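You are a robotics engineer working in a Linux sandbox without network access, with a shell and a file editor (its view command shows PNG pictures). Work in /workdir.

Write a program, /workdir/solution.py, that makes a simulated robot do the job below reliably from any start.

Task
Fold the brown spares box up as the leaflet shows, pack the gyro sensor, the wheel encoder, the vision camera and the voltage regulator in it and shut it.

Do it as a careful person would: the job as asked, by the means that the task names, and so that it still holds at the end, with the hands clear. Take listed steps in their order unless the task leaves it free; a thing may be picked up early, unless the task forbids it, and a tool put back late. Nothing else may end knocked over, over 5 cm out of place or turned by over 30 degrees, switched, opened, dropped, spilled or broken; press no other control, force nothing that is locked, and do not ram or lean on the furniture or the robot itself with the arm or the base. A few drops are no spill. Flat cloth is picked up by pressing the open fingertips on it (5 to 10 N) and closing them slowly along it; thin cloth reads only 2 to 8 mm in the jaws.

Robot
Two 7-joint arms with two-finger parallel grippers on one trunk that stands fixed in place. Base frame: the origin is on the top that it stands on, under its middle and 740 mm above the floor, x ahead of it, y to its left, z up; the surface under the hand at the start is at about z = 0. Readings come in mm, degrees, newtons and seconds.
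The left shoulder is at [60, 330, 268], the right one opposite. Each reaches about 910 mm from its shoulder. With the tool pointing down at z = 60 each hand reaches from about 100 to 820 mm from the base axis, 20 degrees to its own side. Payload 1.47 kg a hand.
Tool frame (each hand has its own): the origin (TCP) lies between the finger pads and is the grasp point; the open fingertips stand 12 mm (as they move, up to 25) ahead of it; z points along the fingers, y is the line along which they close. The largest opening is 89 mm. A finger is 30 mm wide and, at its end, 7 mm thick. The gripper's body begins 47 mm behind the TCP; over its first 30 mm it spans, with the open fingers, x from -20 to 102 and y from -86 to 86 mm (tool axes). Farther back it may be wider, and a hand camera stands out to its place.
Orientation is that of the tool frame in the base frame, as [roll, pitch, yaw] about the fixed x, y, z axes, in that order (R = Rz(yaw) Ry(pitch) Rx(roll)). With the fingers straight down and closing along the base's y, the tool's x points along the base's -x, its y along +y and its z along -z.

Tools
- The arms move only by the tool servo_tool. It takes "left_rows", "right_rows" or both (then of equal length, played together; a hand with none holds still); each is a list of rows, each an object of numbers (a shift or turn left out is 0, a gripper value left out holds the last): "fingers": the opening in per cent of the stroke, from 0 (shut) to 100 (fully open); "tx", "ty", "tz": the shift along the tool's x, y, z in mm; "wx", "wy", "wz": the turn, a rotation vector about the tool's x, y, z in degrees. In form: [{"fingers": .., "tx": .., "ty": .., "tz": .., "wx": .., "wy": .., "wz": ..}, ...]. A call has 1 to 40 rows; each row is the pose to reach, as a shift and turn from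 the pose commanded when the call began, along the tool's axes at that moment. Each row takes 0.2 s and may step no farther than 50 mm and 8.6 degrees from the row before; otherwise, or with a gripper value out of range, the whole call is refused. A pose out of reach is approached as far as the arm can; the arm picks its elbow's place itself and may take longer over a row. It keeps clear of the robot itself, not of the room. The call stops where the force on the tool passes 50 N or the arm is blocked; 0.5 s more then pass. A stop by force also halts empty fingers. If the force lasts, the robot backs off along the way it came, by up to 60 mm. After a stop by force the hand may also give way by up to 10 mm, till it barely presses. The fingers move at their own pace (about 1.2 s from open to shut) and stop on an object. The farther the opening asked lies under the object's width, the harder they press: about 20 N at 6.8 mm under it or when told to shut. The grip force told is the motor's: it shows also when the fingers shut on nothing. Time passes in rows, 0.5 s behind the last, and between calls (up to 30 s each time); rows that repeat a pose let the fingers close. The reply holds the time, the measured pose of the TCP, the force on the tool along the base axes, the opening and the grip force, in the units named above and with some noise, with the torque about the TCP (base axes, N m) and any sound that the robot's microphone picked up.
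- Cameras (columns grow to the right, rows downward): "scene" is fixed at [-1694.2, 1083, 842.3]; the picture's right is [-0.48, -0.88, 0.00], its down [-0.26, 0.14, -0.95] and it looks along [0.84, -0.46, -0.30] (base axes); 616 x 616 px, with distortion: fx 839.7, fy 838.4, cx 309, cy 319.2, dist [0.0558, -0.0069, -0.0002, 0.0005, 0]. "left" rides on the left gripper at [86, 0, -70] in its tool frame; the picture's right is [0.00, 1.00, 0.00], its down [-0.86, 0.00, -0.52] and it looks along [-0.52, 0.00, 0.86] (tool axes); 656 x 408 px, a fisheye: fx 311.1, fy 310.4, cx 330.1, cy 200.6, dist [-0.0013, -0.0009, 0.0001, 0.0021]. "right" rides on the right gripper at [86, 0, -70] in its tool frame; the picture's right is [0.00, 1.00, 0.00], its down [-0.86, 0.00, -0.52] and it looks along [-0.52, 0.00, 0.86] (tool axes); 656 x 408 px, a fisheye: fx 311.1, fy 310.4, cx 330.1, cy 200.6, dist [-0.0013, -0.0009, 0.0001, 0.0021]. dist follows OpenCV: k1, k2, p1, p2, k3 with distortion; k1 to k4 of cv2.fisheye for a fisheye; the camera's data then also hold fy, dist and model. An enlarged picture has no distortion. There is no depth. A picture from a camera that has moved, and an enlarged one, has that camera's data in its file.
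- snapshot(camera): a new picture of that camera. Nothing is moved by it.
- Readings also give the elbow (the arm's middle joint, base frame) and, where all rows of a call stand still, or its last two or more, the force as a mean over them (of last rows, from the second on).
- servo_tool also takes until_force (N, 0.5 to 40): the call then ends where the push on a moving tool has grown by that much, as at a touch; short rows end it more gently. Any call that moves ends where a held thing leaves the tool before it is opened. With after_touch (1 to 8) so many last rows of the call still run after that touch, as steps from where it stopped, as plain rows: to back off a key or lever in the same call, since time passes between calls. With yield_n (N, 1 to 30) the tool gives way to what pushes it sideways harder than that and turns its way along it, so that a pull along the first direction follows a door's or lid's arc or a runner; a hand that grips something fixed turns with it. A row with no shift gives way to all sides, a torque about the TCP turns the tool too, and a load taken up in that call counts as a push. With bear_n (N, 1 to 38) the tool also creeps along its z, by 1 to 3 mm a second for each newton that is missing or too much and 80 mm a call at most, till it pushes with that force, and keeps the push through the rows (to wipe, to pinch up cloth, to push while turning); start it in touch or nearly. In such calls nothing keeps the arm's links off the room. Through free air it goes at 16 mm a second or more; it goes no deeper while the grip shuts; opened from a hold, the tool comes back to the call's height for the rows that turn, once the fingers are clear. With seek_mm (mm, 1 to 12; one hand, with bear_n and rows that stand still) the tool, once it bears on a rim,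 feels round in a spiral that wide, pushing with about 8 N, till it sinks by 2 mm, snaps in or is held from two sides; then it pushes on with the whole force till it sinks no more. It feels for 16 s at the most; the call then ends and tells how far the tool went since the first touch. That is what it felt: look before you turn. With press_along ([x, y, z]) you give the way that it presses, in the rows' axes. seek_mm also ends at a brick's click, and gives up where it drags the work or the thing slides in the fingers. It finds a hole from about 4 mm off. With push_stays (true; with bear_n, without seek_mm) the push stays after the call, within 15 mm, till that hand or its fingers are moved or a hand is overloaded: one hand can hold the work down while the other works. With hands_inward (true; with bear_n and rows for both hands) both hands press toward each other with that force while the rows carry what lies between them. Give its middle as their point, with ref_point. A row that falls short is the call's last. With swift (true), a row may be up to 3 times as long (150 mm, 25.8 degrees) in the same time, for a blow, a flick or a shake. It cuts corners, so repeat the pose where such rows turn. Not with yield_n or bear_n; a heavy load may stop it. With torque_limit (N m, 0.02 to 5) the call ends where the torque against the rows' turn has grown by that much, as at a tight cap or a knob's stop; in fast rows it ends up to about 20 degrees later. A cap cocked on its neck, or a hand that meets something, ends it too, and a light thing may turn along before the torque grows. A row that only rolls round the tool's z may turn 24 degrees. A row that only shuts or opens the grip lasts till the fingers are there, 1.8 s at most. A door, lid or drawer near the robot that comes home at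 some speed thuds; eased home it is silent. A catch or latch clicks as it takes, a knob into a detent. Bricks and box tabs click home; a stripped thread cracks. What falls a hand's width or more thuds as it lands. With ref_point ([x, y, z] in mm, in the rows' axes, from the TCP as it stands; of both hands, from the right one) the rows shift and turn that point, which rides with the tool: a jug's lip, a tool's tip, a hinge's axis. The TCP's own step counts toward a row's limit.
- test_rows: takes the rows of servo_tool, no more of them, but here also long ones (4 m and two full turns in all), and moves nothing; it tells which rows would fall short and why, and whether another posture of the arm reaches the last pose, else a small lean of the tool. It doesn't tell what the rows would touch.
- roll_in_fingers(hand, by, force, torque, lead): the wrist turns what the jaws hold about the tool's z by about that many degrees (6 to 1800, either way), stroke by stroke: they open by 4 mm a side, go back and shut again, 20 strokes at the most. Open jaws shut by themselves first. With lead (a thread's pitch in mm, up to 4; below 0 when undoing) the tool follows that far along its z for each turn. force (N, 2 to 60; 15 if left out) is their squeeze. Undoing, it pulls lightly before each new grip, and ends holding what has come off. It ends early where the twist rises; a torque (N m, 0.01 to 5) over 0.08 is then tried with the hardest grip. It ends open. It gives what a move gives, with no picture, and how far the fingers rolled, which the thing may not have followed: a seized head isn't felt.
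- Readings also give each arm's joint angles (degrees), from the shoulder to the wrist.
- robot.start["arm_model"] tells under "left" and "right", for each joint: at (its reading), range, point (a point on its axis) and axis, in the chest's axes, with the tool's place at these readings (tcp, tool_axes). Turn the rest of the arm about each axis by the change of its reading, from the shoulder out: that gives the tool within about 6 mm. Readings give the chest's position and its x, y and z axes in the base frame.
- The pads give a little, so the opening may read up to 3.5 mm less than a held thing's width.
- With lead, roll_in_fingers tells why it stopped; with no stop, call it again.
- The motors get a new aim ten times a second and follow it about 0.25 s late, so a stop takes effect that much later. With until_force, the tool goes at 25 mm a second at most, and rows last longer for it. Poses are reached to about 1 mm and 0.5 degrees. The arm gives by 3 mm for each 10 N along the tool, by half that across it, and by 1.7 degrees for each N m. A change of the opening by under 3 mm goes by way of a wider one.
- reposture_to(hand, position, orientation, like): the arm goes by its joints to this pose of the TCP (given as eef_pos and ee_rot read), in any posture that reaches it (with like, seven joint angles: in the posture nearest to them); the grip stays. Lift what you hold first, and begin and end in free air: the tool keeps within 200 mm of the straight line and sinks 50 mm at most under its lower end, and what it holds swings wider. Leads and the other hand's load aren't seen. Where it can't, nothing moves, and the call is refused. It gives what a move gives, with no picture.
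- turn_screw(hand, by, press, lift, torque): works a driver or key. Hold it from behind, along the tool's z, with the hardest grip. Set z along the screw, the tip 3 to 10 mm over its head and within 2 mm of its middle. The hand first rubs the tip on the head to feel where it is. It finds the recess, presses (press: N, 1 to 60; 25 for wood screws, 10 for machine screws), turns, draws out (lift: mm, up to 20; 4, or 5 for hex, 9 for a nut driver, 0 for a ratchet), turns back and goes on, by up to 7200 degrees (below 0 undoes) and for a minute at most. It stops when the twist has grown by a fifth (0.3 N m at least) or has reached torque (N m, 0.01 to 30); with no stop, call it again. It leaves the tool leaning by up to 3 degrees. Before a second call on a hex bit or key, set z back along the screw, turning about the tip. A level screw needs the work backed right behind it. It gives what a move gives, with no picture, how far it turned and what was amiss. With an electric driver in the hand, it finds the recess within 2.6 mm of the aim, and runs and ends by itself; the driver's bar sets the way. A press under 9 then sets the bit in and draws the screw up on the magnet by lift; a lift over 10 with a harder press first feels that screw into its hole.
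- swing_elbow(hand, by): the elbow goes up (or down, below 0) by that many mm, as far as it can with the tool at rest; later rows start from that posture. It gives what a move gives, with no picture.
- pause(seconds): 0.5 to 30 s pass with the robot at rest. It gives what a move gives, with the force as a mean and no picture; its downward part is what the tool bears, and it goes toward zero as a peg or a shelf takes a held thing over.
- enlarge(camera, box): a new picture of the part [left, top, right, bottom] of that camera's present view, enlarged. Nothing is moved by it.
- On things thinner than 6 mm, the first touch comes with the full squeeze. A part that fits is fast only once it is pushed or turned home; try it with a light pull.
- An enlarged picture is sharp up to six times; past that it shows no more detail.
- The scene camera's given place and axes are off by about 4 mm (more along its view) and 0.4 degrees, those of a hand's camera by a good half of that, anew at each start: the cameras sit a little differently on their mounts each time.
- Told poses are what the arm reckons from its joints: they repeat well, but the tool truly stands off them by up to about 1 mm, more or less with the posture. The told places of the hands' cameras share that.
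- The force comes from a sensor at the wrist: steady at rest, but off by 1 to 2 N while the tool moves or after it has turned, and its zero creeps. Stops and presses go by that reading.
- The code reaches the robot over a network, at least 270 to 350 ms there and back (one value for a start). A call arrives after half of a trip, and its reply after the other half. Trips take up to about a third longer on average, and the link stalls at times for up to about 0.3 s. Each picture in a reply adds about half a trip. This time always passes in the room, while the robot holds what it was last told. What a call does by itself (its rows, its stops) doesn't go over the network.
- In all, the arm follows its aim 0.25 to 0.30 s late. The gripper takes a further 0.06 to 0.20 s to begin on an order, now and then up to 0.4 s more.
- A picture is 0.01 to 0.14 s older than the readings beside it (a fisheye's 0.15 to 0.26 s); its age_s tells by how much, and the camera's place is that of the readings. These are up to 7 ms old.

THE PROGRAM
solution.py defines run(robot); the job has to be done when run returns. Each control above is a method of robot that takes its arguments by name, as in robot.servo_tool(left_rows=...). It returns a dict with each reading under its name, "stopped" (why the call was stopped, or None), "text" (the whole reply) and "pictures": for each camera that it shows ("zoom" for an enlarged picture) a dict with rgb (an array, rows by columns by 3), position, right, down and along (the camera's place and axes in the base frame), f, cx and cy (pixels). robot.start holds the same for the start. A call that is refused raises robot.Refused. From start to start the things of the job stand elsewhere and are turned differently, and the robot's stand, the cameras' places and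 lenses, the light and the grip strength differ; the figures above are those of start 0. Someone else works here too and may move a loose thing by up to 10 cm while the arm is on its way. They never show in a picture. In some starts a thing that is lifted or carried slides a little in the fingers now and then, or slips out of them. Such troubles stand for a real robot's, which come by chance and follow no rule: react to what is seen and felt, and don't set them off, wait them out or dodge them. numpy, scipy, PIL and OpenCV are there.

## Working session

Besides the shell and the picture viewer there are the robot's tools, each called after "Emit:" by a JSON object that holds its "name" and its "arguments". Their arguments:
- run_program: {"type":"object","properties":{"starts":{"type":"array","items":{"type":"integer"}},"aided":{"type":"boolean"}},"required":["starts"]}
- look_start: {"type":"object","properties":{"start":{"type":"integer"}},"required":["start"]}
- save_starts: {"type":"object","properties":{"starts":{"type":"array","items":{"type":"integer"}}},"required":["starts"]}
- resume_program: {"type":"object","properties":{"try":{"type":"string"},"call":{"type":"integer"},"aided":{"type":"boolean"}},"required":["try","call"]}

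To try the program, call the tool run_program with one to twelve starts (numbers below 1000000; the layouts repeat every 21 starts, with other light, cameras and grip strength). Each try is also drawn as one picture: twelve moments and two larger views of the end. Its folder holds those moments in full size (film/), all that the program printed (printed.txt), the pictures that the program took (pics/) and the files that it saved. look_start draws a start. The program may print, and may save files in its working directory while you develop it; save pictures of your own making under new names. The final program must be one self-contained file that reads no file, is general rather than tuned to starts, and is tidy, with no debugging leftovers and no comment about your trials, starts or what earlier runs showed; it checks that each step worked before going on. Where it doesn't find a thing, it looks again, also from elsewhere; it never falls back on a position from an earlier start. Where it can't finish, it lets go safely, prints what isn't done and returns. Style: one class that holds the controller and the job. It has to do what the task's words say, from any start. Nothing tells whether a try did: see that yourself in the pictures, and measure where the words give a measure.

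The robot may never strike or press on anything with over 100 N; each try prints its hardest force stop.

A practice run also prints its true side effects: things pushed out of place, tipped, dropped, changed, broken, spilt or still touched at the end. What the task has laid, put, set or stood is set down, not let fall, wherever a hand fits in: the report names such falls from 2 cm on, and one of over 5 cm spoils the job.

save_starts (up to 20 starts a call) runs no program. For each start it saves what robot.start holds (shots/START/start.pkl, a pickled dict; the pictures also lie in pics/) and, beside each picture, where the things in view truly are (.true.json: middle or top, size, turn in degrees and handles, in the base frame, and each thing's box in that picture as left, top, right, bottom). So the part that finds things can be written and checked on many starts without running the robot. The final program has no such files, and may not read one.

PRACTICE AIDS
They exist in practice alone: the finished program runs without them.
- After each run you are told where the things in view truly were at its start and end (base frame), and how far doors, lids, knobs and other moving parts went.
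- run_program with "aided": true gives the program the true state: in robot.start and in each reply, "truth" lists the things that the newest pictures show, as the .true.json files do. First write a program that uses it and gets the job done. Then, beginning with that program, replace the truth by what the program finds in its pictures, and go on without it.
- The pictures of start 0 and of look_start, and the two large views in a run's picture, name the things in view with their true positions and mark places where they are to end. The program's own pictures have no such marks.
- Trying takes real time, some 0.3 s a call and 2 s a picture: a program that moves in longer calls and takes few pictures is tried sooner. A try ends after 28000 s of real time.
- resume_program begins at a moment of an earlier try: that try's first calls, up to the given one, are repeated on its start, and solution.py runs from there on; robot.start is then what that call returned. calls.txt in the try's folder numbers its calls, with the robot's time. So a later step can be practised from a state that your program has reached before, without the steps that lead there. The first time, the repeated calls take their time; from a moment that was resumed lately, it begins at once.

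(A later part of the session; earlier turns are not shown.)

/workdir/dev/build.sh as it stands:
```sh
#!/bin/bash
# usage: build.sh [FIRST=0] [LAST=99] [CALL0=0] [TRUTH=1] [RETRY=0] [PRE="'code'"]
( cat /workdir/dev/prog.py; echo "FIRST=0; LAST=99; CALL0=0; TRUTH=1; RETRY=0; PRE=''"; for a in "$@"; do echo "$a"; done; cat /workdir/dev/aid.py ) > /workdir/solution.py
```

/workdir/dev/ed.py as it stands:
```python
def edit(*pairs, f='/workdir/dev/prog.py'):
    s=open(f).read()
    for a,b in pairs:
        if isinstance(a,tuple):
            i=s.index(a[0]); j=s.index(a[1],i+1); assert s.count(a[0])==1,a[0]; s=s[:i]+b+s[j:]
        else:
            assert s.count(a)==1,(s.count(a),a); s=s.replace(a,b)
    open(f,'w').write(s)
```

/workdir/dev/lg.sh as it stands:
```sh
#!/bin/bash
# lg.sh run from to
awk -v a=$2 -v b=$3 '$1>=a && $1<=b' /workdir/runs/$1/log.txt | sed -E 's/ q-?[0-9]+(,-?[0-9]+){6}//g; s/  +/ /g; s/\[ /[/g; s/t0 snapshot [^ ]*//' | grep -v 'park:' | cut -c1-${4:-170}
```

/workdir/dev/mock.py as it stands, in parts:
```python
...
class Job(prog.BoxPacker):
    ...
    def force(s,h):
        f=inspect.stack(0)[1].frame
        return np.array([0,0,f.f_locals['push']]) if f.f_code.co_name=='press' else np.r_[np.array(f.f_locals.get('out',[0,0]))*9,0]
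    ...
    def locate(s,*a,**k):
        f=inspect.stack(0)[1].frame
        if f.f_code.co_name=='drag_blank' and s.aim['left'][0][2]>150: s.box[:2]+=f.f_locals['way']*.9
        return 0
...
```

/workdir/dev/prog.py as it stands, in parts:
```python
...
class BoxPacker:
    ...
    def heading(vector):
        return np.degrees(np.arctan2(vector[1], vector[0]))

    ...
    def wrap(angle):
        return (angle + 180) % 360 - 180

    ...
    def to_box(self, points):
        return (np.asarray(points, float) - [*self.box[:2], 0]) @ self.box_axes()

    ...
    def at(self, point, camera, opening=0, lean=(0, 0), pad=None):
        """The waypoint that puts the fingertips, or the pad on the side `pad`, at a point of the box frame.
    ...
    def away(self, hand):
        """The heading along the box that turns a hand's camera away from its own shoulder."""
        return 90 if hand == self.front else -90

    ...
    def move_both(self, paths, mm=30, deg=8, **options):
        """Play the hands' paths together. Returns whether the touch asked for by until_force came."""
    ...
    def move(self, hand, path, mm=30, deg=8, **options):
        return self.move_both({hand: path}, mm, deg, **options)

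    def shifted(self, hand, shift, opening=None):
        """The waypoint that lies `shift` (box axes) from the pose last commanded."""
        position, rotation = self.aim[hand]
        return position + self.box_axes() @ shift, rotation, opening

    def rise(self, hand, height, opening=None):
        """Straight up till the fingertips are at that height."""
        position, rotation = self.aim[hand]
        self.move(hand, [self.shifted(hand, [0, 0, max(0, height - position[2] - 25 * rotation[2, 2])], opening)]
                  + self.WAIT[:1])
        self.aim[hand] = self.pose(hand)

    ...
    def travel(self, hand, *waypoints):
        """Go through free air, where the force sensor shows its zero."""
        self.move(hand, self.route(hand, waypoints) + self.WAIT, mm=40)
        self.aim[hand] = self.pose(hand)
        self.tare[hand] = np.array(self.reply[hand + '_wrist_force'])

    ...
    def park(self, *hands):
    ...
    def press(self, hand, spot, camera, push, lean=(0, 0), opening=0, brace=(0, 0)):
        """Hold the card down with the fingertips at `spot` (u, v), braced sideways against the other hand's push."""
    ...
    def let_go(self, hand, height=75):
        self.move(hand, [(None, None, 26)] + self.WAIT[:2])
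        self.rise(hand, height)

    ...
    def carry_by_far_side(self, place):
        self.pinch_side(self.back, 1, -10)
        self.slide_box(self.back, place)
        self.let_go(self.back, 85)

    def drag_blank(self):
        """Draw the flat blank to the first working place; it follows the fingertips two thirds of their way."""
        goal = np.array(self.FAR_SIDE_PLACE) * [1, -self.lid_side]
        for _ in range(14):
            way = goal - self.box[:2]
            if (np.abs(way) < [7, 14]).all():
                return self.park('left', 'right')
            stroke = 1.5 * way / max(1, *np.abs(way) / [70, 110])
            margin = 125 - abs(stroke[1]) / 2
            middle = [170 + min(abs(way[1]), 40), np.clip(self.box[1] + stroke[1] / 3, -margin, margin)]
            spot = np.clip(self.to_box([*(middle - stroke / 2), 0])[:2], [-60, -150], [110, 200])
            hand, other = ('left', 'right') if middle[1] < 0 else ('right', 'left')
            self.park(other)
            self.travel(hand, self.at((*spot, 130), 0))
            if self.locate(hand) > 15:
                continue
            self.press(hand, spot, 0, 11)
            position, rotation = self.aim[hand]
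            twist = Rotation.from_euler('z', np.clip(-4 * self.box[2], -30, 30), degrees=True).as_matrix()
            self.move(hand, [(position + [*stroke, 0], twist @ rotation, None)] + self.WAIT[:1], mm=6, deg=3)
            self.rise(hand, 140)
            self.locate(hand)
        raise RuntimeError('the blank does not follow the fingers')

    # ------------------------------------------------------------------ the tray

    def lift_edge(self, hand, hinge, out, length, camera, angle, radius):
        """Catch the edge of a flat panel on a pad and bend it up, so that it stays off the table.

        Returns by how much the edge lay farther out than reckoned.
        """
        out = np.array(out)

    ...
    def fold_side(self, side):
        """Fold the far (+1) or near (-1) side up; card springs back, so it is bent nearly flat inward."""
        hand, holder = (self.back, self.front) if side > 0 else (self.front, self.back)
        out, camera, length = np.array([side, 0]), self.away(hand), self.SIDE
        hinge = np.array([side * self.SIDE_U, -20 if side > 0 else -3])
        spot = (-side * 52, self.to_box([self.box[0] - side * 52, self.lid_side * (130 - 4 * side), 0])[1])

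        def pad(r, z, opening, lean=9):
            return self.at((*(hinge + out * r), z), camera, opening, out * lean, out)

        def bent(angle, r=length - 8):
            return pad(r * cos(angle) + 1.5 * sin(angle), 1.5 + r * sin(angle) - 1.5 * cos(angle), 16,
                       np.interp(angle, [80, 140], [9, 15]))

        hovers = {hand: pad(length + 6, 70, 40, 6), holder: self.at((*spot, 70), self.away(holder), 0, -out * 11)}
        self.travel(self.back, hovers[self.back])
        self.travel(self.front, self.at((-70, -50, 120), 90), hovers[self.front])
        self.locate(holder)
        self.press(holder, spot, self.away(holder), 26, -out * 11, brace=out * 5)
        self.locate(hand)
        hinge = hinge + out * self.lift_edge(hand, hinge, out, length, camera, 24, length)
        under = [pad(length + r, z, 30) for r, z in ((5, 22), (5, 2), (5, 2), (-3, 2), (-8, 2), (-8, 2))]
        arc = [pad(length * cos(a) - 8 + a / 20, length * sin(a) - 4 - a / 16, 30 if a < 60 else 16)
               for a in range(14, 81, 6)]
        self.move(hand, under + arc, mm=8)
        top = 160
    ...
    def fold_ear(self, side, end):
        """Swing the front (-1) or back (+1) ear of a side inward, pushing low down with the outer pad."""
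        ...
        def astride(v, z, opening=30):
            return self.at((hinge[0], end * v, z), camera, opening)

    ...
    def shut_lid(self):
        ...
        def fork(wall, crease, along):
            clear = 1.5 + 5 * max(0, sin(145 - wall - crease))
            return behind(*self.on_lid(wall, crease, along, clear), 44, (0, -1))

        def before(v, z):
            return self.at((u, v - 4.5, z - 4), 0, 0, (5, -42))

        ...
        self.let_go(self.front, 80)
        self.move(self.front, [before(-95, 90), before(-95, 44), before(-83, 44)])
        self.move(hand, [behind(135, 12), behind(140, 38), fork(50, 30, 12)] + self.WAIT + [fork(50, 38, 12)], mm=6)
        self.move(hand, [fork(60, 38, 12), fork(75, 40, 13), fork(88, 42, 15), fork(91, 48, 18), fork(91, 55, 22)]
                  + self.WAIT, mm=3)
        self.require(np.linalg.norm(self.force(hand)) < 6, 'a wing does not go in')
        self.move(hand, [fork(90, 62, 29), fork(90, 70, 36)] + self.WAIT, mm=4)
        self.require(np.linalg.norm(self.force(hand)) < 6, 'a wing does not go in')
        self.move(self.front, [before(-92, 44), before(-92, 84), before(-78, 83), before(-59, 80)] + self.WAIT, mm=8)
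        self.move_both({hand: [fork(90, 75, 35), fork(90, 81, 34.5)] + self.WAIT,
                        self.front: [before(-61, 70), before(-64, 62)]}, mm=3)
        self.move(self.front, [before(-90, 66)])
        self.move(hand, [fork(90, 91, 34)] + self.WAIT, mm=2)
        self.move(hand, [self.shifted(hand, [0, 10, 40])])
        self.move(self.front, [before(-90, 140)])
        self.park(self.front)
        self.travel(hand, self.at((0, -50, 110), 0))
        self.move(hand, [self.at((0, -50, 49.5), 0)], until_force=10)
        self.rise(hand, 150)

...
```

```bash
cd /workdir/dev; python - <<'E'
from ed import edit
edit(("EAR_PLACES = {(-1, -1): (212, -178), (1, -1): (205, -168),","EAR_PLACES = {(1, -1): (203, -128), (-1, -1): (220, -138),"),
("""            ('fold the near front ear in', lambda: self.fold_ear(-1, -1)),
            ('fold the far front ear in', lambda: self.fold_ear(1, -1)),
""","""            ('fold the far front ear in', lambda: self.fold_ear(1, -1)),
            ('fold the near front ear in', lambda: self.fold_ear(-1, -1)),
"""),
("""        def astride(v, z, opening=30):
            return self.at((hinge[0], end * v, z), camera, opening)
""","""        def astride(v, z, lean=0):
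            return self.at((hinge[0], end * v, z), camera, 30, (0, -end * lean))
"""),
("""            return self.at((*point, 7), camera, np.interp(angle, [80, 110], [28, 22]), out * 1.5, out)
""","""            lean = np.interp(angle, [15, 45], [8, 0])
            opening = np.interp(angle, [80, 110], [28, 22])
            return self.at((*point, 7 + lean / 4), camera, opening, out * 1.5 - along * lean, out)
"""),
("astride(65, 7), astride(100, 7)]","astride(65, 9, 4), astride(100, 9, 8)]"),
("self.press(holder, spot, self.away(holder), 26,","self.press(holder, spot, self.away(holder), 33,"),
("self.press(self.back, spot, 30, 26,","self.press(self.back, spot, 30, 33,"),
(("            self.park(other)\n","            self.rise(hand, 140)"),
'''            ahead = 45 if hand == 'right' else -45
            camera = self.lid_side * (ahead + self.wrap(2 * (self.heading(stroke) - ahead)) / 2 - self.box[2])
            self.park(other)
            self.travel(hand, self.at((*spot, 130), camera))
            if self.locate(hand) > 15:
                continue
            self.press(hand, spot, camera, 11)
            self.move(hand, [(self.aim[hand][0] + [*stroke, 0], None, None)] + self.WAIT[:1], mm=6)
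'''))
E
./build.sh; cat mock.py | head -60; python mock.py 16 | tail -20
```

```text
import os, sys, json, glob, pickle, inspect
import numpy as np
from scipy.spatial.transform import Rotation as Rot
import kin
from kin import fk, ik, follow, spheres, gap, MAST, col
import prog
def truth(s):
    T={}
    for f in glob.glob(f'/workdir/shots/{s}/pics/*.true.json'):
        for t in json.load(open(f))['things']: T[t['name']]=t
    return T
LEAF=[(s,truth(s)['leaflet']) for s in range(21) if 'leaflet' in truth(s)]
def leaf(S):
    best=(999,0)
    for s,t in LEAF:
        a=np.radians(t['yaw']); w=np.array([np.cos(a),np.sin(a),0]); n=np.array([-np.sin(a),np.cos(a),0]); n*=np.sign(n[0])
        o=np.array([*t['centre'][:2],0])-96.5*n; e=n*np.sin(.44)+np.array([0,0,np.cos(.44)])
        d=S[:,:3]-o; c=np.clip(d@w,-210,210)[:,None]*w+np.clip(d@e,0,293)[:,None]*e
        best=min(best,((np.linalg.norm(d-c,axis=1)-S[:,3]).min(),s))
    return best
class Robot:
    class Refused(Exception): pass
    def __init__(s,n):
        r=pickle.load(open(f'/workdir/shots/{n}/start.pkl','rb')); s.q={h:np.array(r[h+'_joint angles']) for h in('left','right')}; s.w={h:89 for h in s.q}
        s.cmd={h:fk(h,s.q[h])[:2] for h in s.q}; s.t=0; s.start=s.reply(); s.log={}; s.leaf='leaflet' in truth(n)
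    def reply(s):
        r=dict(stopped=None,text='',time=s.t)
        for h in s.q:
            r[h+'_eef_pos']=s.cmd[h][0]; r[h+'_ee_rot']=Rot.from_matrix(s.cmd[h][1]).as_euler('xyz',degrees=True); r[h+'_gripper_width']=s.w[h]; r[h+'_wrist_force']=np.zeros(3); r[h+'_joint angles']=s.q[h]
        return r
    def note(s,k,v,h,extra=''):
        if v<s.log.get(k,(1e9,))[0]:
            ln=[f.lineno for f in inspect.stack(0) if f.filename.endswith('prog.py') and f.function not in('move','move_both','travel','<lambda>')]
            p,R=s.cmd[h]; s.log[k]=(v,'%s@%s L%s%s'%(h[0],np.round(p+25*R[:,2]).astype(int).tolist(),'/'.join(map(str,ln)),extra))
    def check(s,hs):
        S={h:spheres(h,s.q[h],s.w[h]) for h in s.q}; A={h:np.vstack(S[h]) for h in S}
        G=np.array([[gap(a,b) for b in S['right']] for a in S['left']]); i=np.unravel_index(G.argmin(),G.shape)
        s.note('arms',G.min()-10,hs[0],' '+'HWU'[i[0]]+'HWU'[i[1]])
        for h in hs:
            o='left' if h=='right' else 'right'; q=s.q[h]
            s.note('mast',gap(A[h],MAST)-15,h); s.note('own',gap(np.vstack(S[h][:2]),col(h))-35,h); s.note('oth',gap(A[h],col(o))-30,h)
            p,R=s.cmd[h]; s.note('axis',min(np.hypot(*((p-R[:,2]*k)[:2]-[60,y])) for k in(60,150,247) for y in(330,-330))-185,h)
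            s.note('q4',(177-q[3])*4,h); s.note('q7',170-abs(q[6]),h)
            if s.leaf and A[h][:,0].max()>230: g,n=leaf(A[h]); s.note('leaf',g,h,' s%d'%n)
    def servo_tool(s,left_rows=None,right_rows=None,**kw):
        W={h:r for h,r in(('left',left_rows),('right',right_rows)) if r}; c0=dict(s.cmd); n=len(next(iter(W.values()))); assert n<=40
        for i in range(n):
            for h in W:
                r=W[h][i]; p0,R0=c0[h]; p=p0+R0@[r['tx'],r['ty'],r['tz']]; R=R0@Rot.from_rotvec([r['wx'],r['wy'],r['wz']],degrees=True).as_matrix()
                assert np.linalg.norm(p-s.cmd[h][0])<=50 and np.degrees(Rot.from_matrix(R@s.cmd[h][1].T).magnitude())<=8.6
                s.cmd[h]=(p,R); s.w[h]=r.get('fingers',s.w[h]/.89)*.89
                q=s.q[h].copy(); q[0]+=q[2]*.1; q[2]*=.9
                s.q[h],ok=ik(h,p,R,q)
                if not ok: s.note('IK',-1,h)
            s.check(list(W))
        s.t+=n*.2+.85; return s.reply()
    def test_rows(s,**kw): return s.reply()
    swing_elbow=test_rows
    def reposture_to(s,hand,position,orientation,like):
        R=Rot.from_euler('xyz',orientation,degrees=True).as_matrix(); s.cmd[hand]=(np.array(position),R); s.q[hand],ok=ik(hand,np.array(position),R,like); s.check([hand]); s.t+=2; return s.reply()
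16 near back ear in: own 4 r@[161, -121, 8] L405
16 near back ear in: q4 0 r@[161, -121, 8] L405
16 k the front wall: q4 10 l@[205, 71, 38] L450
16 k the front wall: leaf 7 r@[310, 5, 27] L274/278/292/448 s1
16 se the back wall: arms 5 r@[253, -44, 165] L509 WH
16 se the back wall: own 3 r@[253, -265, 83] L505
16 se the back wall: axis 8 r@[253, -281, 26] L505
16 se the back wall: q4 0 r@[253, -265, 83] L505
16 ld the near wing: mast 9 r@[87, -90, 150] L530
16  the gyro sensor: mast -14 l@[47, 162, 22] L666/686
16  the gyro sensor: axis 3 l@[169, 204, 62] L671/686
16  the gyro sensor: q4 10 l@[47, 162, 14] L666/686
16 he wheel encoder: axis -18 l@[176, -118, 64] L671/686
16 he wheel encoder: q4 10 l@[119, 192, 16] L666/686
16 he vision camera: own 7 l@[191, 162, 12] L669/686
16 he vision camera: q4 3 l@[191, 162, 12] L669/686
16 oltage regulator: q4 9 l@[263, 198, 11] L669/686
16 shut the lid: own 0 l@[250, 91, 84] L577
16 shut the lid: q4 -2 l@[250, 91, 84] L577
16 shut the lid: leaf -1 r@[260, -117, 8] L575 s1
```

Emit:
{"name": "run_program", "arguments": {"starts": [1,8,24,4], "aided": true}}

```text
start 1: the program ran to its end; ended at 848 s after 334 calls; force stops 0; side effects: spares box flap is still touched; picture: runs/070_start1/film.png
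truly, at the start (base frame, mm): brown spares box middle [94.0, -148.0, 2.0], turned -176.0 degrees; gyro sensor middle [-3.0, 162.0, 17.0], turned -100.0 degrees; brown spares box inside top [94.0, -150.0, 3.0], turned -176.0 degrees; wheel encoder middle [69.0, 193.0, 17.0], turned -93.0 degrees; vision camera middle [141.0, 162.0, 18.0], turned -86.0 degrees; voltage regulator middle [213.0, 198.0, 17.0], turned -79.0 degrees; leaflet middle [426.0, -144.0, 133.0], turned -88.0 degrees; brown spares box left front ear middle [201.0, -33.0, 2.0], turned to -0.0 degrees (shut 90.0, open 0.0); brown spares box left side middle [209.0, -140.0, 2.0], turned to 0.0 degrees (shut 90.0, open 0.0)
truly, at the end (base frame, mm): brown spares box middle [182.0, 21.0, 2.0], turned -178.0 degrees; gyro sensor middle [221.0, -12.0, 11.0], turned -89.0 degrees; brown spares box inside top [182.0, 19.0, 3.0], turned -178.0 degrees; wheel encoder middle [142.0, -14.0, 11.0], turned -89.0 degrees; vision camera middle [220.0, 51.0, 12.0], turned -88.0 degrees; voltage regulator middle [142.0, 48.0, 11.0], turned -88.0 degrees; brown spares box lid flap middle [181.0, 64.0, 152.0], turned to 33.6 degrees (shut 90.0, open 0.0); brown spares box lid middle [183.0, -12.0, 98.0], turned to 59.9 degrees (shut 90.0, open 0.0); brown spares box left lid wing middle [270.0, 4.0, 87.0], turned to 90.1 degrees (shut 90.0, open 0.0); brown spares box wall top middle [180.0, 100.0, 49.0], turned to 83.8 degrees (shut 90.0, open 0.0); brown spares box right lid wing middle [95.0, -1.0, 87.0], turned to 88.1 degrees (shut 90.0, open 0.0); brown spares box inner wall middle [180.0, 96.0, 26.0], turned to 95.3 degrees (shut 90.0, open 0.0); brown spares box front wall middle [180.0, 103.0, 25.0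], turned to 89.4 degrees (shut 90.0, open 0.0); brown spares box left front ear middle [243.0, 101.0, 26.0], turned to 89.6 degrees (shut 90.0, open 0.0); brown spares box left side middle [274.0, 24.0, 25.0], turned to 89.0 degrees (shut 90.0, open 0.0); brown spares box right side middle [90.0, 19.0, 25.0], turned to 89.0 degrees (shut 90.0, open 0.0)
truly, parts that move: brown spares box left front ear turns from 90 (shut) to 0 (open) degrees: -0 at the start, -29 to 167.4 on the way, 89.6 at the end; brown spares box left side turns from 90 (shut) to 0 (open) degrees: 0 at the start, 0 to 147.2 on the way, 89 at the end; brown spares box left lid wing turns from 90 (shut) to 0 (open) degrees: 0 at the start, -0.1 to 94 on the way, 90.1 at the end; brown spares box left back ear turns from 90 (shut) to 0 (open) degrees: 0 at the start, -28.9 to 167.5 on the way, 88.5 at the end; brown spares box lid turns from 90 (shut) to 0 (open) degrees: 0 at the start, -2.3 to 89.6 on the way, 59.9 at the end; brown spares box back wall turns from 90 (shut) to 0 (open) degrees: -0 at the start, -0.1 to 89.5 on the way, 87.6 at the end; brown spares box lid flap turns from 90 (shut) to 0 (open) degrees: 0 at the start, -27.7 to 118.5 on the way, 33.6 at the end; brown spares box right lid wing turns from 90 (shut) to 0 (open) degrees: 0 at the start, -0.2 to 95 on the way, 88.1 at the end
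0 find the blank: call 5 t7 box [  94. -148.    2.] y-176 t0 
1 e blank into reach: call 17 t33 box [ 143. -159.    2.] y180 t0 
2 ld the far side up: call 44 t102 box [ 144. -157.    2.] y180 t0 LBE=-12 LS=86 LFE=-12
3 move the box: call 51 t116 box [ 202. -129.    2.] y-180 t0 
4 d the near side up: call 78 t183 box [ 197. -131.    2.] y-180 t0 RBE=-13 RS=86
5 e far front ear in: call 94 t224 box [ 199. -129.    2.] y-180 t0 LS=80 LFE=90 RFE=-13
6  near front ear in: call 110 t265 box [ 222. -137.    2.] y178 t0 RS=80
7 se the front strip: call 127 t308 box [ 219. -140.    2.] y179 t0 RFE=91
8 he far back ear in: call 145 t358 box [203.  -9.   2.] y180 t0 LBE=90 FW=20 IW=7 WT=15
9 e near back ear in: call 163 t403 box [223.  -5.   2.] y180 t0 LS=87 RFE=89
10 ock the front wall: call 196 t488 box [ 199. -124.    2.] y-180 t0 LS=89 RBE=89 RS=87
11 aise the back wall: call 209 t529 box [203.   3.   3.] y180 t1 RS=89 FW=89 IW=96 WT=85
12 fold the far wing: call 219 t573 box [180.   3.   2.] y180 t0 LF=-28 LLW=91
13 fold the near wing: call 229 t618 box [205.   4.   2.] y180 t0 RLW=88
14 fold the flap: call 241 t653 box [206.   4.   2.] y-180 t0 BW=15
15 move the box: call 245 t660 box [216. -85.   2.] y-180 t0 LF=68
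16 ck the gyro sensor: call 263 t695 box [216. -85.   2.] y-180 t0 L=29
17  the wheel encoder: call 278 t723 box [216. -85.   2.] y-180 t0 
18  the vision camera: call 293 t751 box [216. -85.   2.] y-180 t0 
19  voltage regulator: call 308 t776 box [216. -85.   2.] y-180 t0 
20 shut the lid: call 334 t847 box [182.  21.   2.] y-178 t0 LF=34 L=60

start 8: the program ran to its end; ended at 69 s after 32 calls; force stops 1, the hardest at 50 N; side effects: spares box is still touched; spares box front is still touched; picture: runs/070_start8/film.png
truly, at the start (base frame, mm): brown spares box middle [173.0, -165.0, 2.0], turned 2.0 degrees; gyro sensor middle [203.0, -462.0, 17.0], turned 80.0 degrees; brown spares box inside top [173.0, -163.0, 3.0], turned 2.0 degrees; wheel encoder middle [131.0, -492.0, 17.0], turned 87.0 degrees; vision camera middle [59.0, -462.0, 18.0], turned 94.0 degrees; voltage regulator middle [-13.0, -498.0, 17.0], turned 101.0 degrees; brown spares box right back ear middle [284.0, -56.0, 2.0], turned to 0.0 degrees (shut 90.0, open 0.0); brown spares box right side middle [288.0, -160.0, 2.0], turned to 0.0 degrees (shut 90.0, open 0.0); brown spares box right lid wing middle [270.0, 47.0, 2.0], turned to 0.0 degrees (shut 90.0, open 0.0); brown spares box right front ear middle [292.0, -268.0, 2.0], turned to -0.0 degrees (shut 90.0, open 0.0); spares board middle [95.0, -480.0, 5.0], turned 90.0 degrees; brown spares box back wall middle [169.0, -59.0, 2.0], turned to -0.0 degrees (shut 90.0, open 0.0); brown spares box lid middle [165.0, 40.0, 2.0], turned to 0.0 degrees (shut 90.0, open 0.0); brown spares box front wall middle [177.0, -270.0, 2.0], turned to -0.0 degrees (shut 90.0, open 0.0)
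truly, at the end (base frame, mm): brown spares box middle [162.0, 63.0, 2.0], turned 11.0 degrees; gyro sensor middle [203.0, -462.0, 17.0], turned 80.0 degrees; brown spares box inside top [162.0, 64.0, 3.0], turned 11.0 degrees; wheel encoder middle [131.0, -492.0, 17.0], turned 87.0 degrees; vision camera middle [59.0, -462.0, 18.0], turned 94.0 degrees; voltage regulator middle [-13.0, -498.0, 17.0], turned 101.0 degrees; brown spares box front wall middle [181.0, -41.0, 2.0], turned to 0.0 degrees (shut 90.0, open 0.0); brown spares box wall top middle [186.0, -67.0, 2.0], turned to 0.1 degrees (shut 90.0, open 0.0); brown spares box right front ear middle [295.0, -22.0, 2.0], turned to 0.1 degrees (shut 90.0, open 0.0); brown spares box inner wall middle [191.0, -93.0, 2.0], turned to -0.0 degrees (shut 90.0, open 0.0); brown spares box right side middle [275.0, 84.0, 2.0], turned to 0.2 degrees (shut 90.0, open 0.0); brown spares box left front ear middle [69.0, -64.0, 2.0], turned to 0.1 degrees (shut 90.0, open 0.0); brown spares box left side middle [49.0, 42.0, 2.0], turned to 0.4 degrees (shut 90.0, open 0.0); brown spares box back wall middle [143.0, 166.0, 2.0], turned to -0.0 degrees (shut 90.0, open 0.0); brown spares box right back ear middle [256.0, 187.0, 2.0], turned to 0.2 degrees (shut 90.0, open 0.0); brown spares box left back ear middle [30.0, 145.0, 2.0], turned to 0.2 degrees (shut 90.0, open 0.0)
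truly, parts that move: brown spares box right back ear turns from 90 (shut) to 0 (open) degrees: 0 at the start, 0 to 0.2 on the way, 0.2 at the end; brown spares box right side turns from 90 (shut) to 0 (open) degrees: 0 at the start, 0 to 0.2 on the way, 0.2 at the end; brown spares box right lid wing turns from 90 (shut) to 0 (open) degrees: 0 at the start, 0 to 0.2 on the way, 0.2 at the end; brown spares box right front ear turns from 90 (shut) to 0 (open) degrees: -0 at the start, -0 to 0.1 on the way, 0.1 at the end; brown spares box back wall turns from 90 (shut) to 0 (open) degrees: -0 at the start, -0 to -0 on the way, -0 at the end; brown spares box lid turns from 90 (shut) to 0 (open) degrees: 0 at the start, 0 to 0 on the way, 0 at the end; brown spares box front wall turns from 90 (shut) to 0 (open) degrees: -0 at the start, -0 to 0.2 on the way, 0 at the end; brown spares box inner wall turns from 90 (shut) to 0 (open) degrees: 0 at the start, 0 to 0 on the way, -0 at the end
0 find the blank: call 5 t6 box [ 173. -165.    2.] y2 t0 
  !! draw the blank into reach: stopped in row 7 (right hand): the force on the tool passed its limit at 50 N (the readings are from after the stop); the commanded pose is now the measured one [808, 315, 188, 181, 133]
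32  box [162.  63.   2.] y11 t0 {}

start 24: the program ran to its end; ended at 48 s after 24 calls; force stops 1, the hardest at 50 N; side effects: spares box is still touched; picture: runs/070_start24/film.png
truly, at the start (base frame, mm): brown spares box middle [96.0, -153.0, 2.0], turned -9.0 degrees; gyro sensor middle [203.0, -462.0, 17.0], turned 80.0 degrees; brown spares box inside top [96.0, -151.0, 3.0], turned -9.0 degrees; wheel encoder middle [131.0, -493.0, 17.0], turned 87.0 degrees; vision camera middle [59.0, -462.0, 18.0], turned 94.0 degrees; voltage regulator middle [-13.0, -498.0, 17.0], turned 101.0 degrees; brown spares box right lid wing middle [232.0, 37.0, 2.0], turned to 0.0 degrees (shut 90.0, open 0.0); brown spares box right back ear middle [226.0, -67.0, 2.0], turned to 0.0 degrees (shut 90.0, open 0.0); brown spares box right side middle [210.0, -171.0, 2.0], turned to 0.0 degrees (shut 90.0, open 0.0); spares board middle [95.0, -480.0, 5.0], turned 90.0 degrees
truly, at the end (base frame, mm): brown spares box middle [134.0, -37.0, 2.0], turned 1.0 degrees; gyro sensor middle [203.0, -462.0, 17.0], turned 80.0 degrees; brown spares box inside top [134.0, -35.0, 3.0], turned 1.0 degrees; wheel encoder middle [131.0, -493.0, 17.0], turned 87.0 degrees; vision camera middle [59.0, -462.0, 18.0], turned 94.0 degrees; voltage regulator middle [-13.0, -498.0, 17.0], turned 101.0 degrees; brown spares box right side middle [249.0, -35.0, 2.0], turned to 0.1 degrees (shut 90.0, open 0.0); brown spares box right front ear middle [251.0, -142.0, 2.0], turned to 0.0 degrees (shut 90.0, open 0.0); brown spares box front wall middle [136.0, -142.0, 2.0], turned to 0.0 degrees (shut 90.0, open 0.0); brown spares box wall top middle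 [137.0, -169.0, 2.0], turned to 0.0 degrees (shut 90.0, open 0.0); brown spares box right back ear middle [247.0, 70.0, 2.0], turned to 0.1 degrees (shut 90.0, open 0.0); brown spares box back wall middle [132.0, 68.0, 2.0], turned to 0.2 degrees (shut 90.0, open 0.0); brown spares box inner wall middle [137.0, -195.0, 2.0], turned to 0.0 degrees (shut 90.0, open 0.0); brown spares box left side middle [19.0, -39.0, 2.0], turned to 0.0 degrees (shut 90.0, open 0.0); brown spares box left front ear middle [21.0, -146.0, 2.0], turned to 0.1 degrees (shut 90.0, open 0.0); brown spares box left back ear middle [17.0, 66.0, 2.0], turned to 0.1 degrees (shut 90.0, open 0.0)
truly, parts that move: brown spares box right lid wing turns from 90 (shut) to 0 (open) degrees: 0 at the start, 0 to 0 on the way, 0 at the end; brown spares box right back ear turns from 90 (shut) to 0 (open) degrees: 0 at the start, 0 to 0.1 on the way, 0.1 at the end; brown spares box right side turns from 90 (shut) to 0 (open) degrees: 0 at the start, 0 to 0.1 on the way, 0.1 at the end; brown spares box right front ear turns from 90 (shut) to 0 (open) degrees: -0 at the start, -0 to -0 on the way, 0 at the end; brown spares box wall top turns from 90 (shut) to 0 (open) degrees: -0 at the start, -0 to -0 on the way, 0 at the end; brown spares box inner wall turns from 90 (shut) to 0 (open) degrees: 0 at the start, 0 to 0 on the way, 0 at the end; brown spares box front wall turns from 90 (shut) to 0 (open) degrees: -0 at the start, -0 to 0.1 on the way, 0 at the end; brown spares box lid flap turns from 90 (shut) to 0 (open) degrees: 0 at the start, 0 to 0 on the way, -0 at the end
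0 find the blank: call 5 t7 box [  96. -153.    2.] y-9 t0 
  !! draw the blank into reach: stopped in row 4 (right hand): the force on the tool passed its limit at 50 N (the readings are from after the stop); the commanded pose is now the measured one [808, 315, 188, 181, 133]
24  box [134. -37.   2.] y1 t0 {}

start 4: the program ran to its end; ended at 852 s after 334 calls; force stops 0; side effects: none; picture: runs/070_start4/film.png
truly, at the start (base frame, mm): brown spares box middle [109.0, -148.0, 2.0], turned 178.0 degrees; gyro sensor middle [47.0, 162.0, 17.0], turned -100.0 degrees; brown spares box inside top [109.0, -149.0, 3.0], turned 178.0 degrees; wheel encoder middle [119.0, 192.0, 17.0], turned -93.0 degrees; vision camera middle [191.0, 162.0, 18.0], turned -86.0 degrees; voltage regulator middle [263.0, 198.0, 17.0], turned -79.0 degrees; leaflet middle [540.0, -98.0, 133.0], turned -94.0 degrees; brown spares box left front ear middle [227.0, -44.0, 2.0], turned to -0.0 degrees (shut 90.0, open 0.0); brown spares box left side middle [224.0, -151.0, 2.0], turned to 0.0 degrees (shut 90.0, open 0.0)
truly, at the end (base frame, mm): brown spares box middle [198.0, -5.0, 2.0], turned -179.0 degrees; gyro sensor middle [237.0, -38.0, 11.0], turned -89.0 degrees; brown spares box inside top [198.0, -6.0, 3.0], turned -179.0 degrees; wheel encoder middle [161.0, -37.0, 11.0], turned -90.0 degrees; vision camera middle [236.0, 25.0, 12.0], turned -90.0 degrees; voltage regulator middle [159.0, 25.0, 11.0], turned -90.0 degrees; brown spares box wall top middle [197.0, 74.0, 49.0], turned to 83.1 degrees (shut 90.0, open 0.0); brown spares box lid middle [198.0, -12.0, 49.0], turned to 92.4 degrees (shut 90.0, open 0.0); brown spares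 box lid flap middle [197.0, 66.0, 30.0], turned to 87.1 degrees (shut 90.0, open 0.0); brown spares box inner wall middle [197.0, 70.0, 26.0], turned to 95.9 degrees (shut 90.0, open 0.0); brown spares box front wall middle [197.0, 77.0, 25.0], turned to 89.4 degrees (shut 90.0, open 0.0); brown spares box left front ear middle [260.0, 74.0, 25.0], turned to 89.6 degrees (shut 90.0, open 0.0); brown spares box left lid wing middle [285.0, -8.0, 31.0], turned to 89.1 degrees (shut 90.0, open 0.0); brown spares box right lid wing middle [110.0, -10.0, 31.0], turned to 88.2 degrees (shut 90.0, open 0.0); brown spares box left side middle [290.0, -4.0, 25.0], turned to 89.1 degrees (shut 90.0, open 0.0); brown spares box right side middle [106.0, -6.0, 25.0], turned to 89.1 degrees (shut 90.0, open 0.0)
truly, parts that move: brown spares box left front ear turns from 90 (shut) to 0 (open) degrees: -0 at the start, -30.4 to 163.7 on the way, 89.6 at the end; brown spares box left side turns from 90 (shut) to 0 (open) degrees: 0 at the start, 0 to 147.6 on the way, 89.1 at the end; brown spares box left lid wing turns from 90 (shut) to 0 (open) degrees: 0 at the start, 0 to 94.5 on the way, 89.1 at the end; brown spares box left back ear turns from 90 (shut) to 0 (open) degrees: 0 at the start, -30.4 to 168.6 on the way, 89.3 at the end; brown spares box lid turns from 90 (shut) to 0 (open) degrees: 0 at the start, -2.4 to 92.4 on the way, 92.4 at the end; brown spares box back wall turns from 90 (shut) to 0 (open) degrees: -0 at the start, -0.4 to 90.2 on the way, 87.1 at the end; brown spares box lid flap turns from 90 (shut) to 0 (open) degrees: 0 at the start, -27.1 to 118.1 on the way, 87.1 at the end; brown spares box right lid wing turns from 90 (shut) to 0 (open) degrees: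 0 at the start, -0.8 to 94.6 on the way, 88.2 at the end
0 find the blank: call 5 t8 box [ 109. -148.    2.] y178 t0 
1 e blank into reach: call 16 t31 box [ 143. -161.    2.] y176 t0 
2 ld the far side up: call 43 t100 box [ 144. -159.    2.] y176 t0 LBE=-13 LS=86 LFE=-12
3 move the box: call 50 t115 box [ 200. -128.    2.] y180 t0 
4 d the near side up: call 77 t182 box [ 196. -129.    2.] y180 t0 RBE=-13
5 e far front ear in: call 93 t222 box [ 202. -129.    2.] y180 t0 LS=81 RS=86 RFE=-13
6  near front ear in: call 109 t263 box [ 221. -136.    2.] y179 t0 LFE=88 RS=81
7 se the front strip: call 128 t313 box [ 218. -138.    2.] y-180 t0 RFE=90
8 he far back ear in: call 146 t363 box [202. -10.   2.] y180 t0 LBE=90 FW=20 WT=5 IW=18
9 e near back ear in: call 164 t409 box [224.  -6.   2.] y-178 t0 LS=87 RFE=87
10 ock the front wall: call 196 t491 box [ 199. -126.    2.] y-180 t0 LS=89 RBE=93 RS=87
11 aise the back wall: call 209 t533 box [203.   3.   2.] y180 t1 LFE=90 RS=89 RFE=90 FW=89 WT=85 IW=96
12 fold the far wing: call 219 t577 box [180.   4.   2.] y180 t0 LF=-27 LLW=90
13 fold the near wing: call 229 t623 box [205.   4.   2.] y180 t0 RLW=88
14 fold the flap: call 241 t658 box [205.   5.   2.] y180 t0 BW=14
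15 move the box: call 245 t665 box [215. -84.   2.] y-180 t0 LF=68
16 ck the gyro sensor: call 263 t700 box [215. -84.   2.] y-180 t0 L=31
17  the wheel encoder: call 278 t729 box [215. -84.   2.] y-180 t0 
18  the vision camera: call 293 t755 box [215. -84.   2.] y-180 t0 
19  voltage regulator: call 308 t780 box [215. -84.   2.] y-180 t0 
20 shut the lid: call 334 t851 box [198.  -5.   2.] y-179 t0 LF=87 L=92
```

```bash
cd /workdir; dev/lg.sh 070_start1 309 334 150; echo; dev/lg.sh 070_start4 312 334 120; echo; dev/lg.sh 070_start8 25 29 150; dev/lg.sh 070_start24 17 21 150
```

```text
309 t782 pinch:271/hold_front_wall:483/shut_lid:569 l [0.2 -78.1 84.9] F[0.5 -0.1 -0.2] w32.0 g0
310  left box [216. -85. 2.] y-180 t0
311 t786 pinch:274/hold_front_wall:483/shut_lid:569 l [-0.3 -78.2 20.2] F[0.9 0. 0. ] w9.6 g27
312 t789 slide_box:289/shut_lid:570 l [0.1 -77.6 20. ] F[0.2 0.4 0. ] w9.6 g27
313 t791 shut_lid:571 r [62.2 285.2 169.6] F[3.3 3. 1.1] w0.0 g22
314 t793 shut_lid:572 r [62. 259.2 74.9] F[3.2 3. 1.2] w0.0 g22
315 t796 shut_lid:573 r [62.7 131.3 147.2] F[3.3 3.1 1.1] w0.0 g22
316 t805 shut_lid:575 r [62.9 111.7 8. ] F[3.1 2.7 1.1] w0.0 g22
317 t807 let_go:281/shut_lid:576 l [0.1 -78. 20.4] F[0.2 0.3 -0.1] w25.6 g0
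318 t808 rise:198/let_go:282/shut_lid:576 l [-0.4 -78.6 80.4] F[0.1 0.5 0. ] w25.6 g0
319 t811 shut_lid:577 l [62.9 -87.2 40.6] F[0.6 -0.5 -0.2] w0.0 g22
320 t815 shut_lid:578 r [62.8 135.1 36.2] F[3.3 3.4 1.4] w43.2 g0
321 t820 shut_lid:579 r [63.1 80.9 49.6] F[3.2 3.9 1.9] w43.2 g0
322 t823 shut_lid:582 r [62.8 65.3 49.5] F[3.6 3.7 1.8] w43.2 g0
323 t827 shut_lid:584 l [62.6 -63.2 76. ] F[0.7 -3.2 0.2] w0.0 g22
324 t829 shut_lid:585 l [62.9 -69. 58.1] F[0.7 -3.3 0.3] w0.0 g22 r [63.4 65.8 44.8] F[2.1 6.6 7.2] w44.5 g3
325 t831 shut_lid:587 l [62.9 -93.4 62.8] F[0.5 -0.2 0. ] w0.0 g22
326 t833 shut_lid:588 r [64.2 63.8 43.5] F[-0.6 6. 17.3] w45.1 g6
327 t834 shut_lid:589 r [62.6 75.1 76.4] F[3. 3. 1.6] w43.2 g0
328 t835 shut_lid:590 l [62.7 -93.7 135.7] F[0.6 0.6 0. ] w0.0 g22
331 t842 shut_lid:592 r [1. -50.7 111.5] F[2.5 3.1 3.5] w0.0 g20
332 t845 shut_lid:593 r [0.2 -51.7 54.5] F[0.6 -1.1 1.7] w0.0 g20 STOP stopped in row 3 (right hand): the force on the tool changed by as much as was 
333 t847 rise:198/shut_lid:594 r [0.4 -50.5 150. ] F[0.1 -0.2 0.2] w0.0 g19
334  box [182. 21. 2.] y-178 t0 gyro[221. -12. 11. -89. 0.] wheel[142. -14. 11. -89. 0.] vision[220. 51. 12. -88. 0.] voltage[142. 48. 11. -88. 0.] LF

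312 t793 slide_box:289/shut_lid:570 l [0.4 -77.5 19.8] F[0.3 0.1 -0.2] w9.6 g28
313 t795 shut_lid:571 r [61.6 285.2 169.7] F[0. -1.2 0.7] w0.0 g22
314 t797 shut_lid:572 r [61.2 260.5 74.8] F[-0.6 -1. 0.5] w0.0 g23
315 t800 shut_lid:573 r [62.1 131.4 146.2] F[-0.4 -0.8 0.8] w0.0 g23
316 t809 shut_lid:575 r [62.2 113.2 7.8] F[-0.4 -0.9 0.8] w0.0 g22
317 t811 let_go:281/shut_lid:576 l [0.4 -77.4 19.8] F[-0.2 -0.1 0.2] w25.6 g0
318 t812 rise:198/let_go:282/shut_lid:576 l [-0.2 -77.8 80.3] F[-0.1 0.1 -0.1] w25.6 g0
319 t815 shut_lid:577 l [62.9 -87.9 39.1] F[-0.3 -0.7 0.6] w0.0 g22
320 t819 shut_lid:578 r [62.1 135.7 35.7] F[-0.3 -0.7 0.5] w44.0 g0
321 t824 shut_lid:579 r [62.2 81.8 48.1] F[0.1 -0.1 1.4] w44.0 g0
322 t827 shut_lid:582 r [62.6 66.5 48. ] F[-0.3 -0.3 1.5] w44.0 g0
323 t831 shut_lid:584 l [62.7 -64.3 76. ] F[-0.2 -3.8 0.6] w0.0 g23
324 t834 shut_lid:585 l [62.3 -69.4 57.4] F[-0.3 -3.8 -0.2] w0.0 g23 r [62.7 65.9 43.7] F[-0.3 1.7 7.3] w44.8 g1
325 t835 shut_lid:587 l [62.2 -94.7 61.6] F[-0.2 -0.5 0.6] w0.0 g23
326 t837 shut_lid:588 r [62.1 64.4 36.9] F[-0.3 -1.5 4.1] w44.4 g2
327 t838 shut_lid:589 r [62. 75.7 74.9] F[-0.2 -1.3 0.5] w44.0 g0
328 t840 shut_lid:590 l [62.6 -95.3 136. ] F[0.1 -0.5 0.4] w0.0 g23
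331 t846 shut_lid:592 r [1. -50. 109.2] F[-0.3 -1.1 0.7] w0.0 g21
332 t849 shut_lid:593 r [-0.3 -49.7 50.3] F[0.5 -0.6 1.2] w0.0 g22
333 t851 rise:198/shut_lid:594 r [-0.4 -49.7 149.6] F[-0.1 0.1 -0.1] w0.0 g22
334  box [198. -5. 2.] y-179 t0 gyro[237. -38. 11. -89. 0.] wheel[161. -37. 11. -90. 0.] vision[236. 25. 12. -90. 0.] vo

25  right box [164. 46. 2.] y10 t0
26 t61 press:258/drag_blank:314 r [45.3 -95.5 6.6] F[-0.4 -2.4 1.6] w0.0 g23
27 t63 press:261/drag_blank:314 r [46.1 -94.3 2.1] F[-1.5 -3.8 9.2] w0.0 g22
28 t64 press:263/drag_blank:314 r [46.2 -94.3 2. ] F[-1.6 -1.7 12.9] w0.0 g22
29 t67 drag_blank:315 r [44.1 -66.1 2.3] F[-1.4 -2.8 4.2] w0.0 g22 STOP stopped in row 7 (right hand): the force on the tool passed its limit at 50 N 
17  right box [134. -41. 2.] y1 t0
18 t41 press:258/drag_blank:314 r [72. -28.3 6.5] F[0.1 -0. -0.2] w0.0 g21
19 t43 press:261/drag_blank:314 r [71.8 -28.2 2.2] F[-1.3 -2.4 7.2] w0.0 g22
20 t45 press:263/drag_blank:314 r [71.8 -28.2 2.1] F[0.6 -1.1 11.9] w0.0 g22
21 t46 drag_blank:315 r [71.4 -21.4 2.5] F[-0.3 0.4 0.7] w0.0 g22 STOP stopped in row 4 (right hand): the force on the tool passed its limit at 50 N (
```

```bash
cd /workdir/dev; python - <<'E'
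from ed import edit
edit((('    def drag_blank(self):','    # ------------------------------------------------------------------ the tray'),'''    def far_and_near_hand(self):
        return ('left', 'right') if self.box[1] < 0 else ('right', 'left')

    def drag_blank(self):
        """Draw the flat blank to the first working place; it follows the fingertips two thirds of their way."""
        hand, flank = self.far_and_near_hand()[0], np.sign(self.box[1])
        for _ in range(12):
            way = np.abs(self.FAR_SIDE_PLACE) * [1, flank] - self.box[:2]
            if (np.abs(way) < [7, 16]).all():
                return self.park(hand)
            stroke = 1.5 * way / max(1, *np.abs(way) / 70)
            spot = np.clip(self.to_box([*([175, flank * 115] - stroke / 2), 0])[:2], [-60, -150], [110, 200])
            self.travel(hand, self.at((*spot, 130), 0))
            if self.locate(hand) > 15:
                continue
            self.press(hand, spot, 0, 11)
            self.move(hand, [(self.aim[hand][0] + [*stroke, 0], None, None)] + self.WAIT[:1], mm=6)
            self.rise(hand, 140)
            self.locate(hand)
        raise RuntimeError('the blank does not follow the fingers')

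'''),
("""        hand, holder = (self.back, self.front) if side > 0 else (self.front, self.back)
        out, camera, length = np.array([side, 0]), self.away(hand), self.SIDE
        hinge = np.array([side * self.SIDE_U, -20 if side > 0 else -3])
        spot = (-side * 52, self.to_box([self.box[0] - side * 52, self.lid_side * (130 - 4 * side), 0])[1])
""","""        far, near = self.far_and_near_hand()
        hand, holder = (near, far) if side > 0 else (far, near)
        out, camera, length, inward = np.array([side, 0]), self.away(hand), self.SIDE, sin(self.away(near))
        hinge = np.array([side * self.SIDE_U, inward * (20 if side > 0 else 3)])
        spot = (-side * 52, self.to_box([self.box[0] - side * 52, np.sign(self.box[1]) * (130 - 4 * side), 0])[1])
"""),
("""        self.travel(self.back, hovers[self.back])
        self.travel(self.front, self.at((-70, -50, 120), 90), hovers[self.front])
""","""        self.travel(near, hovers[near])
        self.travel(far, self.at((-70, inward * 50, 120), self.away(far)), hovers[far])
"""),
("""        self.let_go(self.back, 85)
""","""        self.let_go(self.back, 85)
        self.park(self.back)
"""),
(("        self.move(self.front, [before(-92, 44), before(-92, 84)","        self.move(hand, [self.shifted(hand, [0, 10, 40])])"),
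'''        for deeper in (0, 2, 4):
            self.move(self.front, [before(-92, 52), before(-92, 84), before(-78, 83), before(deeper - 59, 80)]
                      + self.WAIT, mm=8)
            self.move_both({hand: [fork(90, crease + deeper, 35) for crease in (76, 82, 86)] + self.WAIT,
                            self.front: [before(-61, 70), before(-64, 62), before(-67, 58)]}, mm=3)
            self.move(self.front, [before(-90, 64)])
            self.move(hand, [fork(90, 91, 34)] + self.WAIT, mm=2)
            if self.force(hand)[2] < 9:
                break
            self.move(hand, [fork(90, 70, 36)] + self.WAIT, mm=4)
        else:
            raise RuntimeError('the flap does not go in')
'''))
E
./build.sh; python mock.py 8 | head -20
```

```text
8  the far side up: mast 10 l@[85, -118, 6] L266/360
8  the far side up: oth 10 l@[85, -118, 110] L198/247/375
8 the near side up: oth 5 r@[97, 125, 110] L198/247/375
8 far front ear in: q4 8 l@[274, 294, 6] L263/403
8 ear front ear in: mast -12 r@[146, 22, 10] L404
8  far back ear in: mast 10 r@[163, -46, 6] L263/403
8 near back ear in: arms 9 l@[176, 72, 8] L404 HH
8 near back ear in: mast -7 l@[128, 50, 27] L404
8 near back ear in: own 4 l@[161, 121, 8] L404
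8 near back ear in: q4 0 l@[161, 121, 8] L404
8 k the front wall: q4 10 r@[205, -71, 38] L449
8 se the back wall: arms 5 l@[253, 44, 165] L508 HW
8 se the back wall: own 3 l@[253, 265, 83] L504
8 se the back wall: axis 8 l@[253, 281, 26] L504
8 se the back wall: q4 0 l@[253, 265, 83] L504
8 ld the near wing: mast 9 l@[87, 90, 150] L529
8  the gyro sensor: own -1 r@[203, -462, 13] L672/692
8  the gyro sensor: q4 -3 r@[203, -462, 13] L672/692
8 he wheel encoder: own -3 r@[131, -492, 13] L675/692
8 he wheel encoder: axis 2 r@[164, -470, 61] L666/692
```

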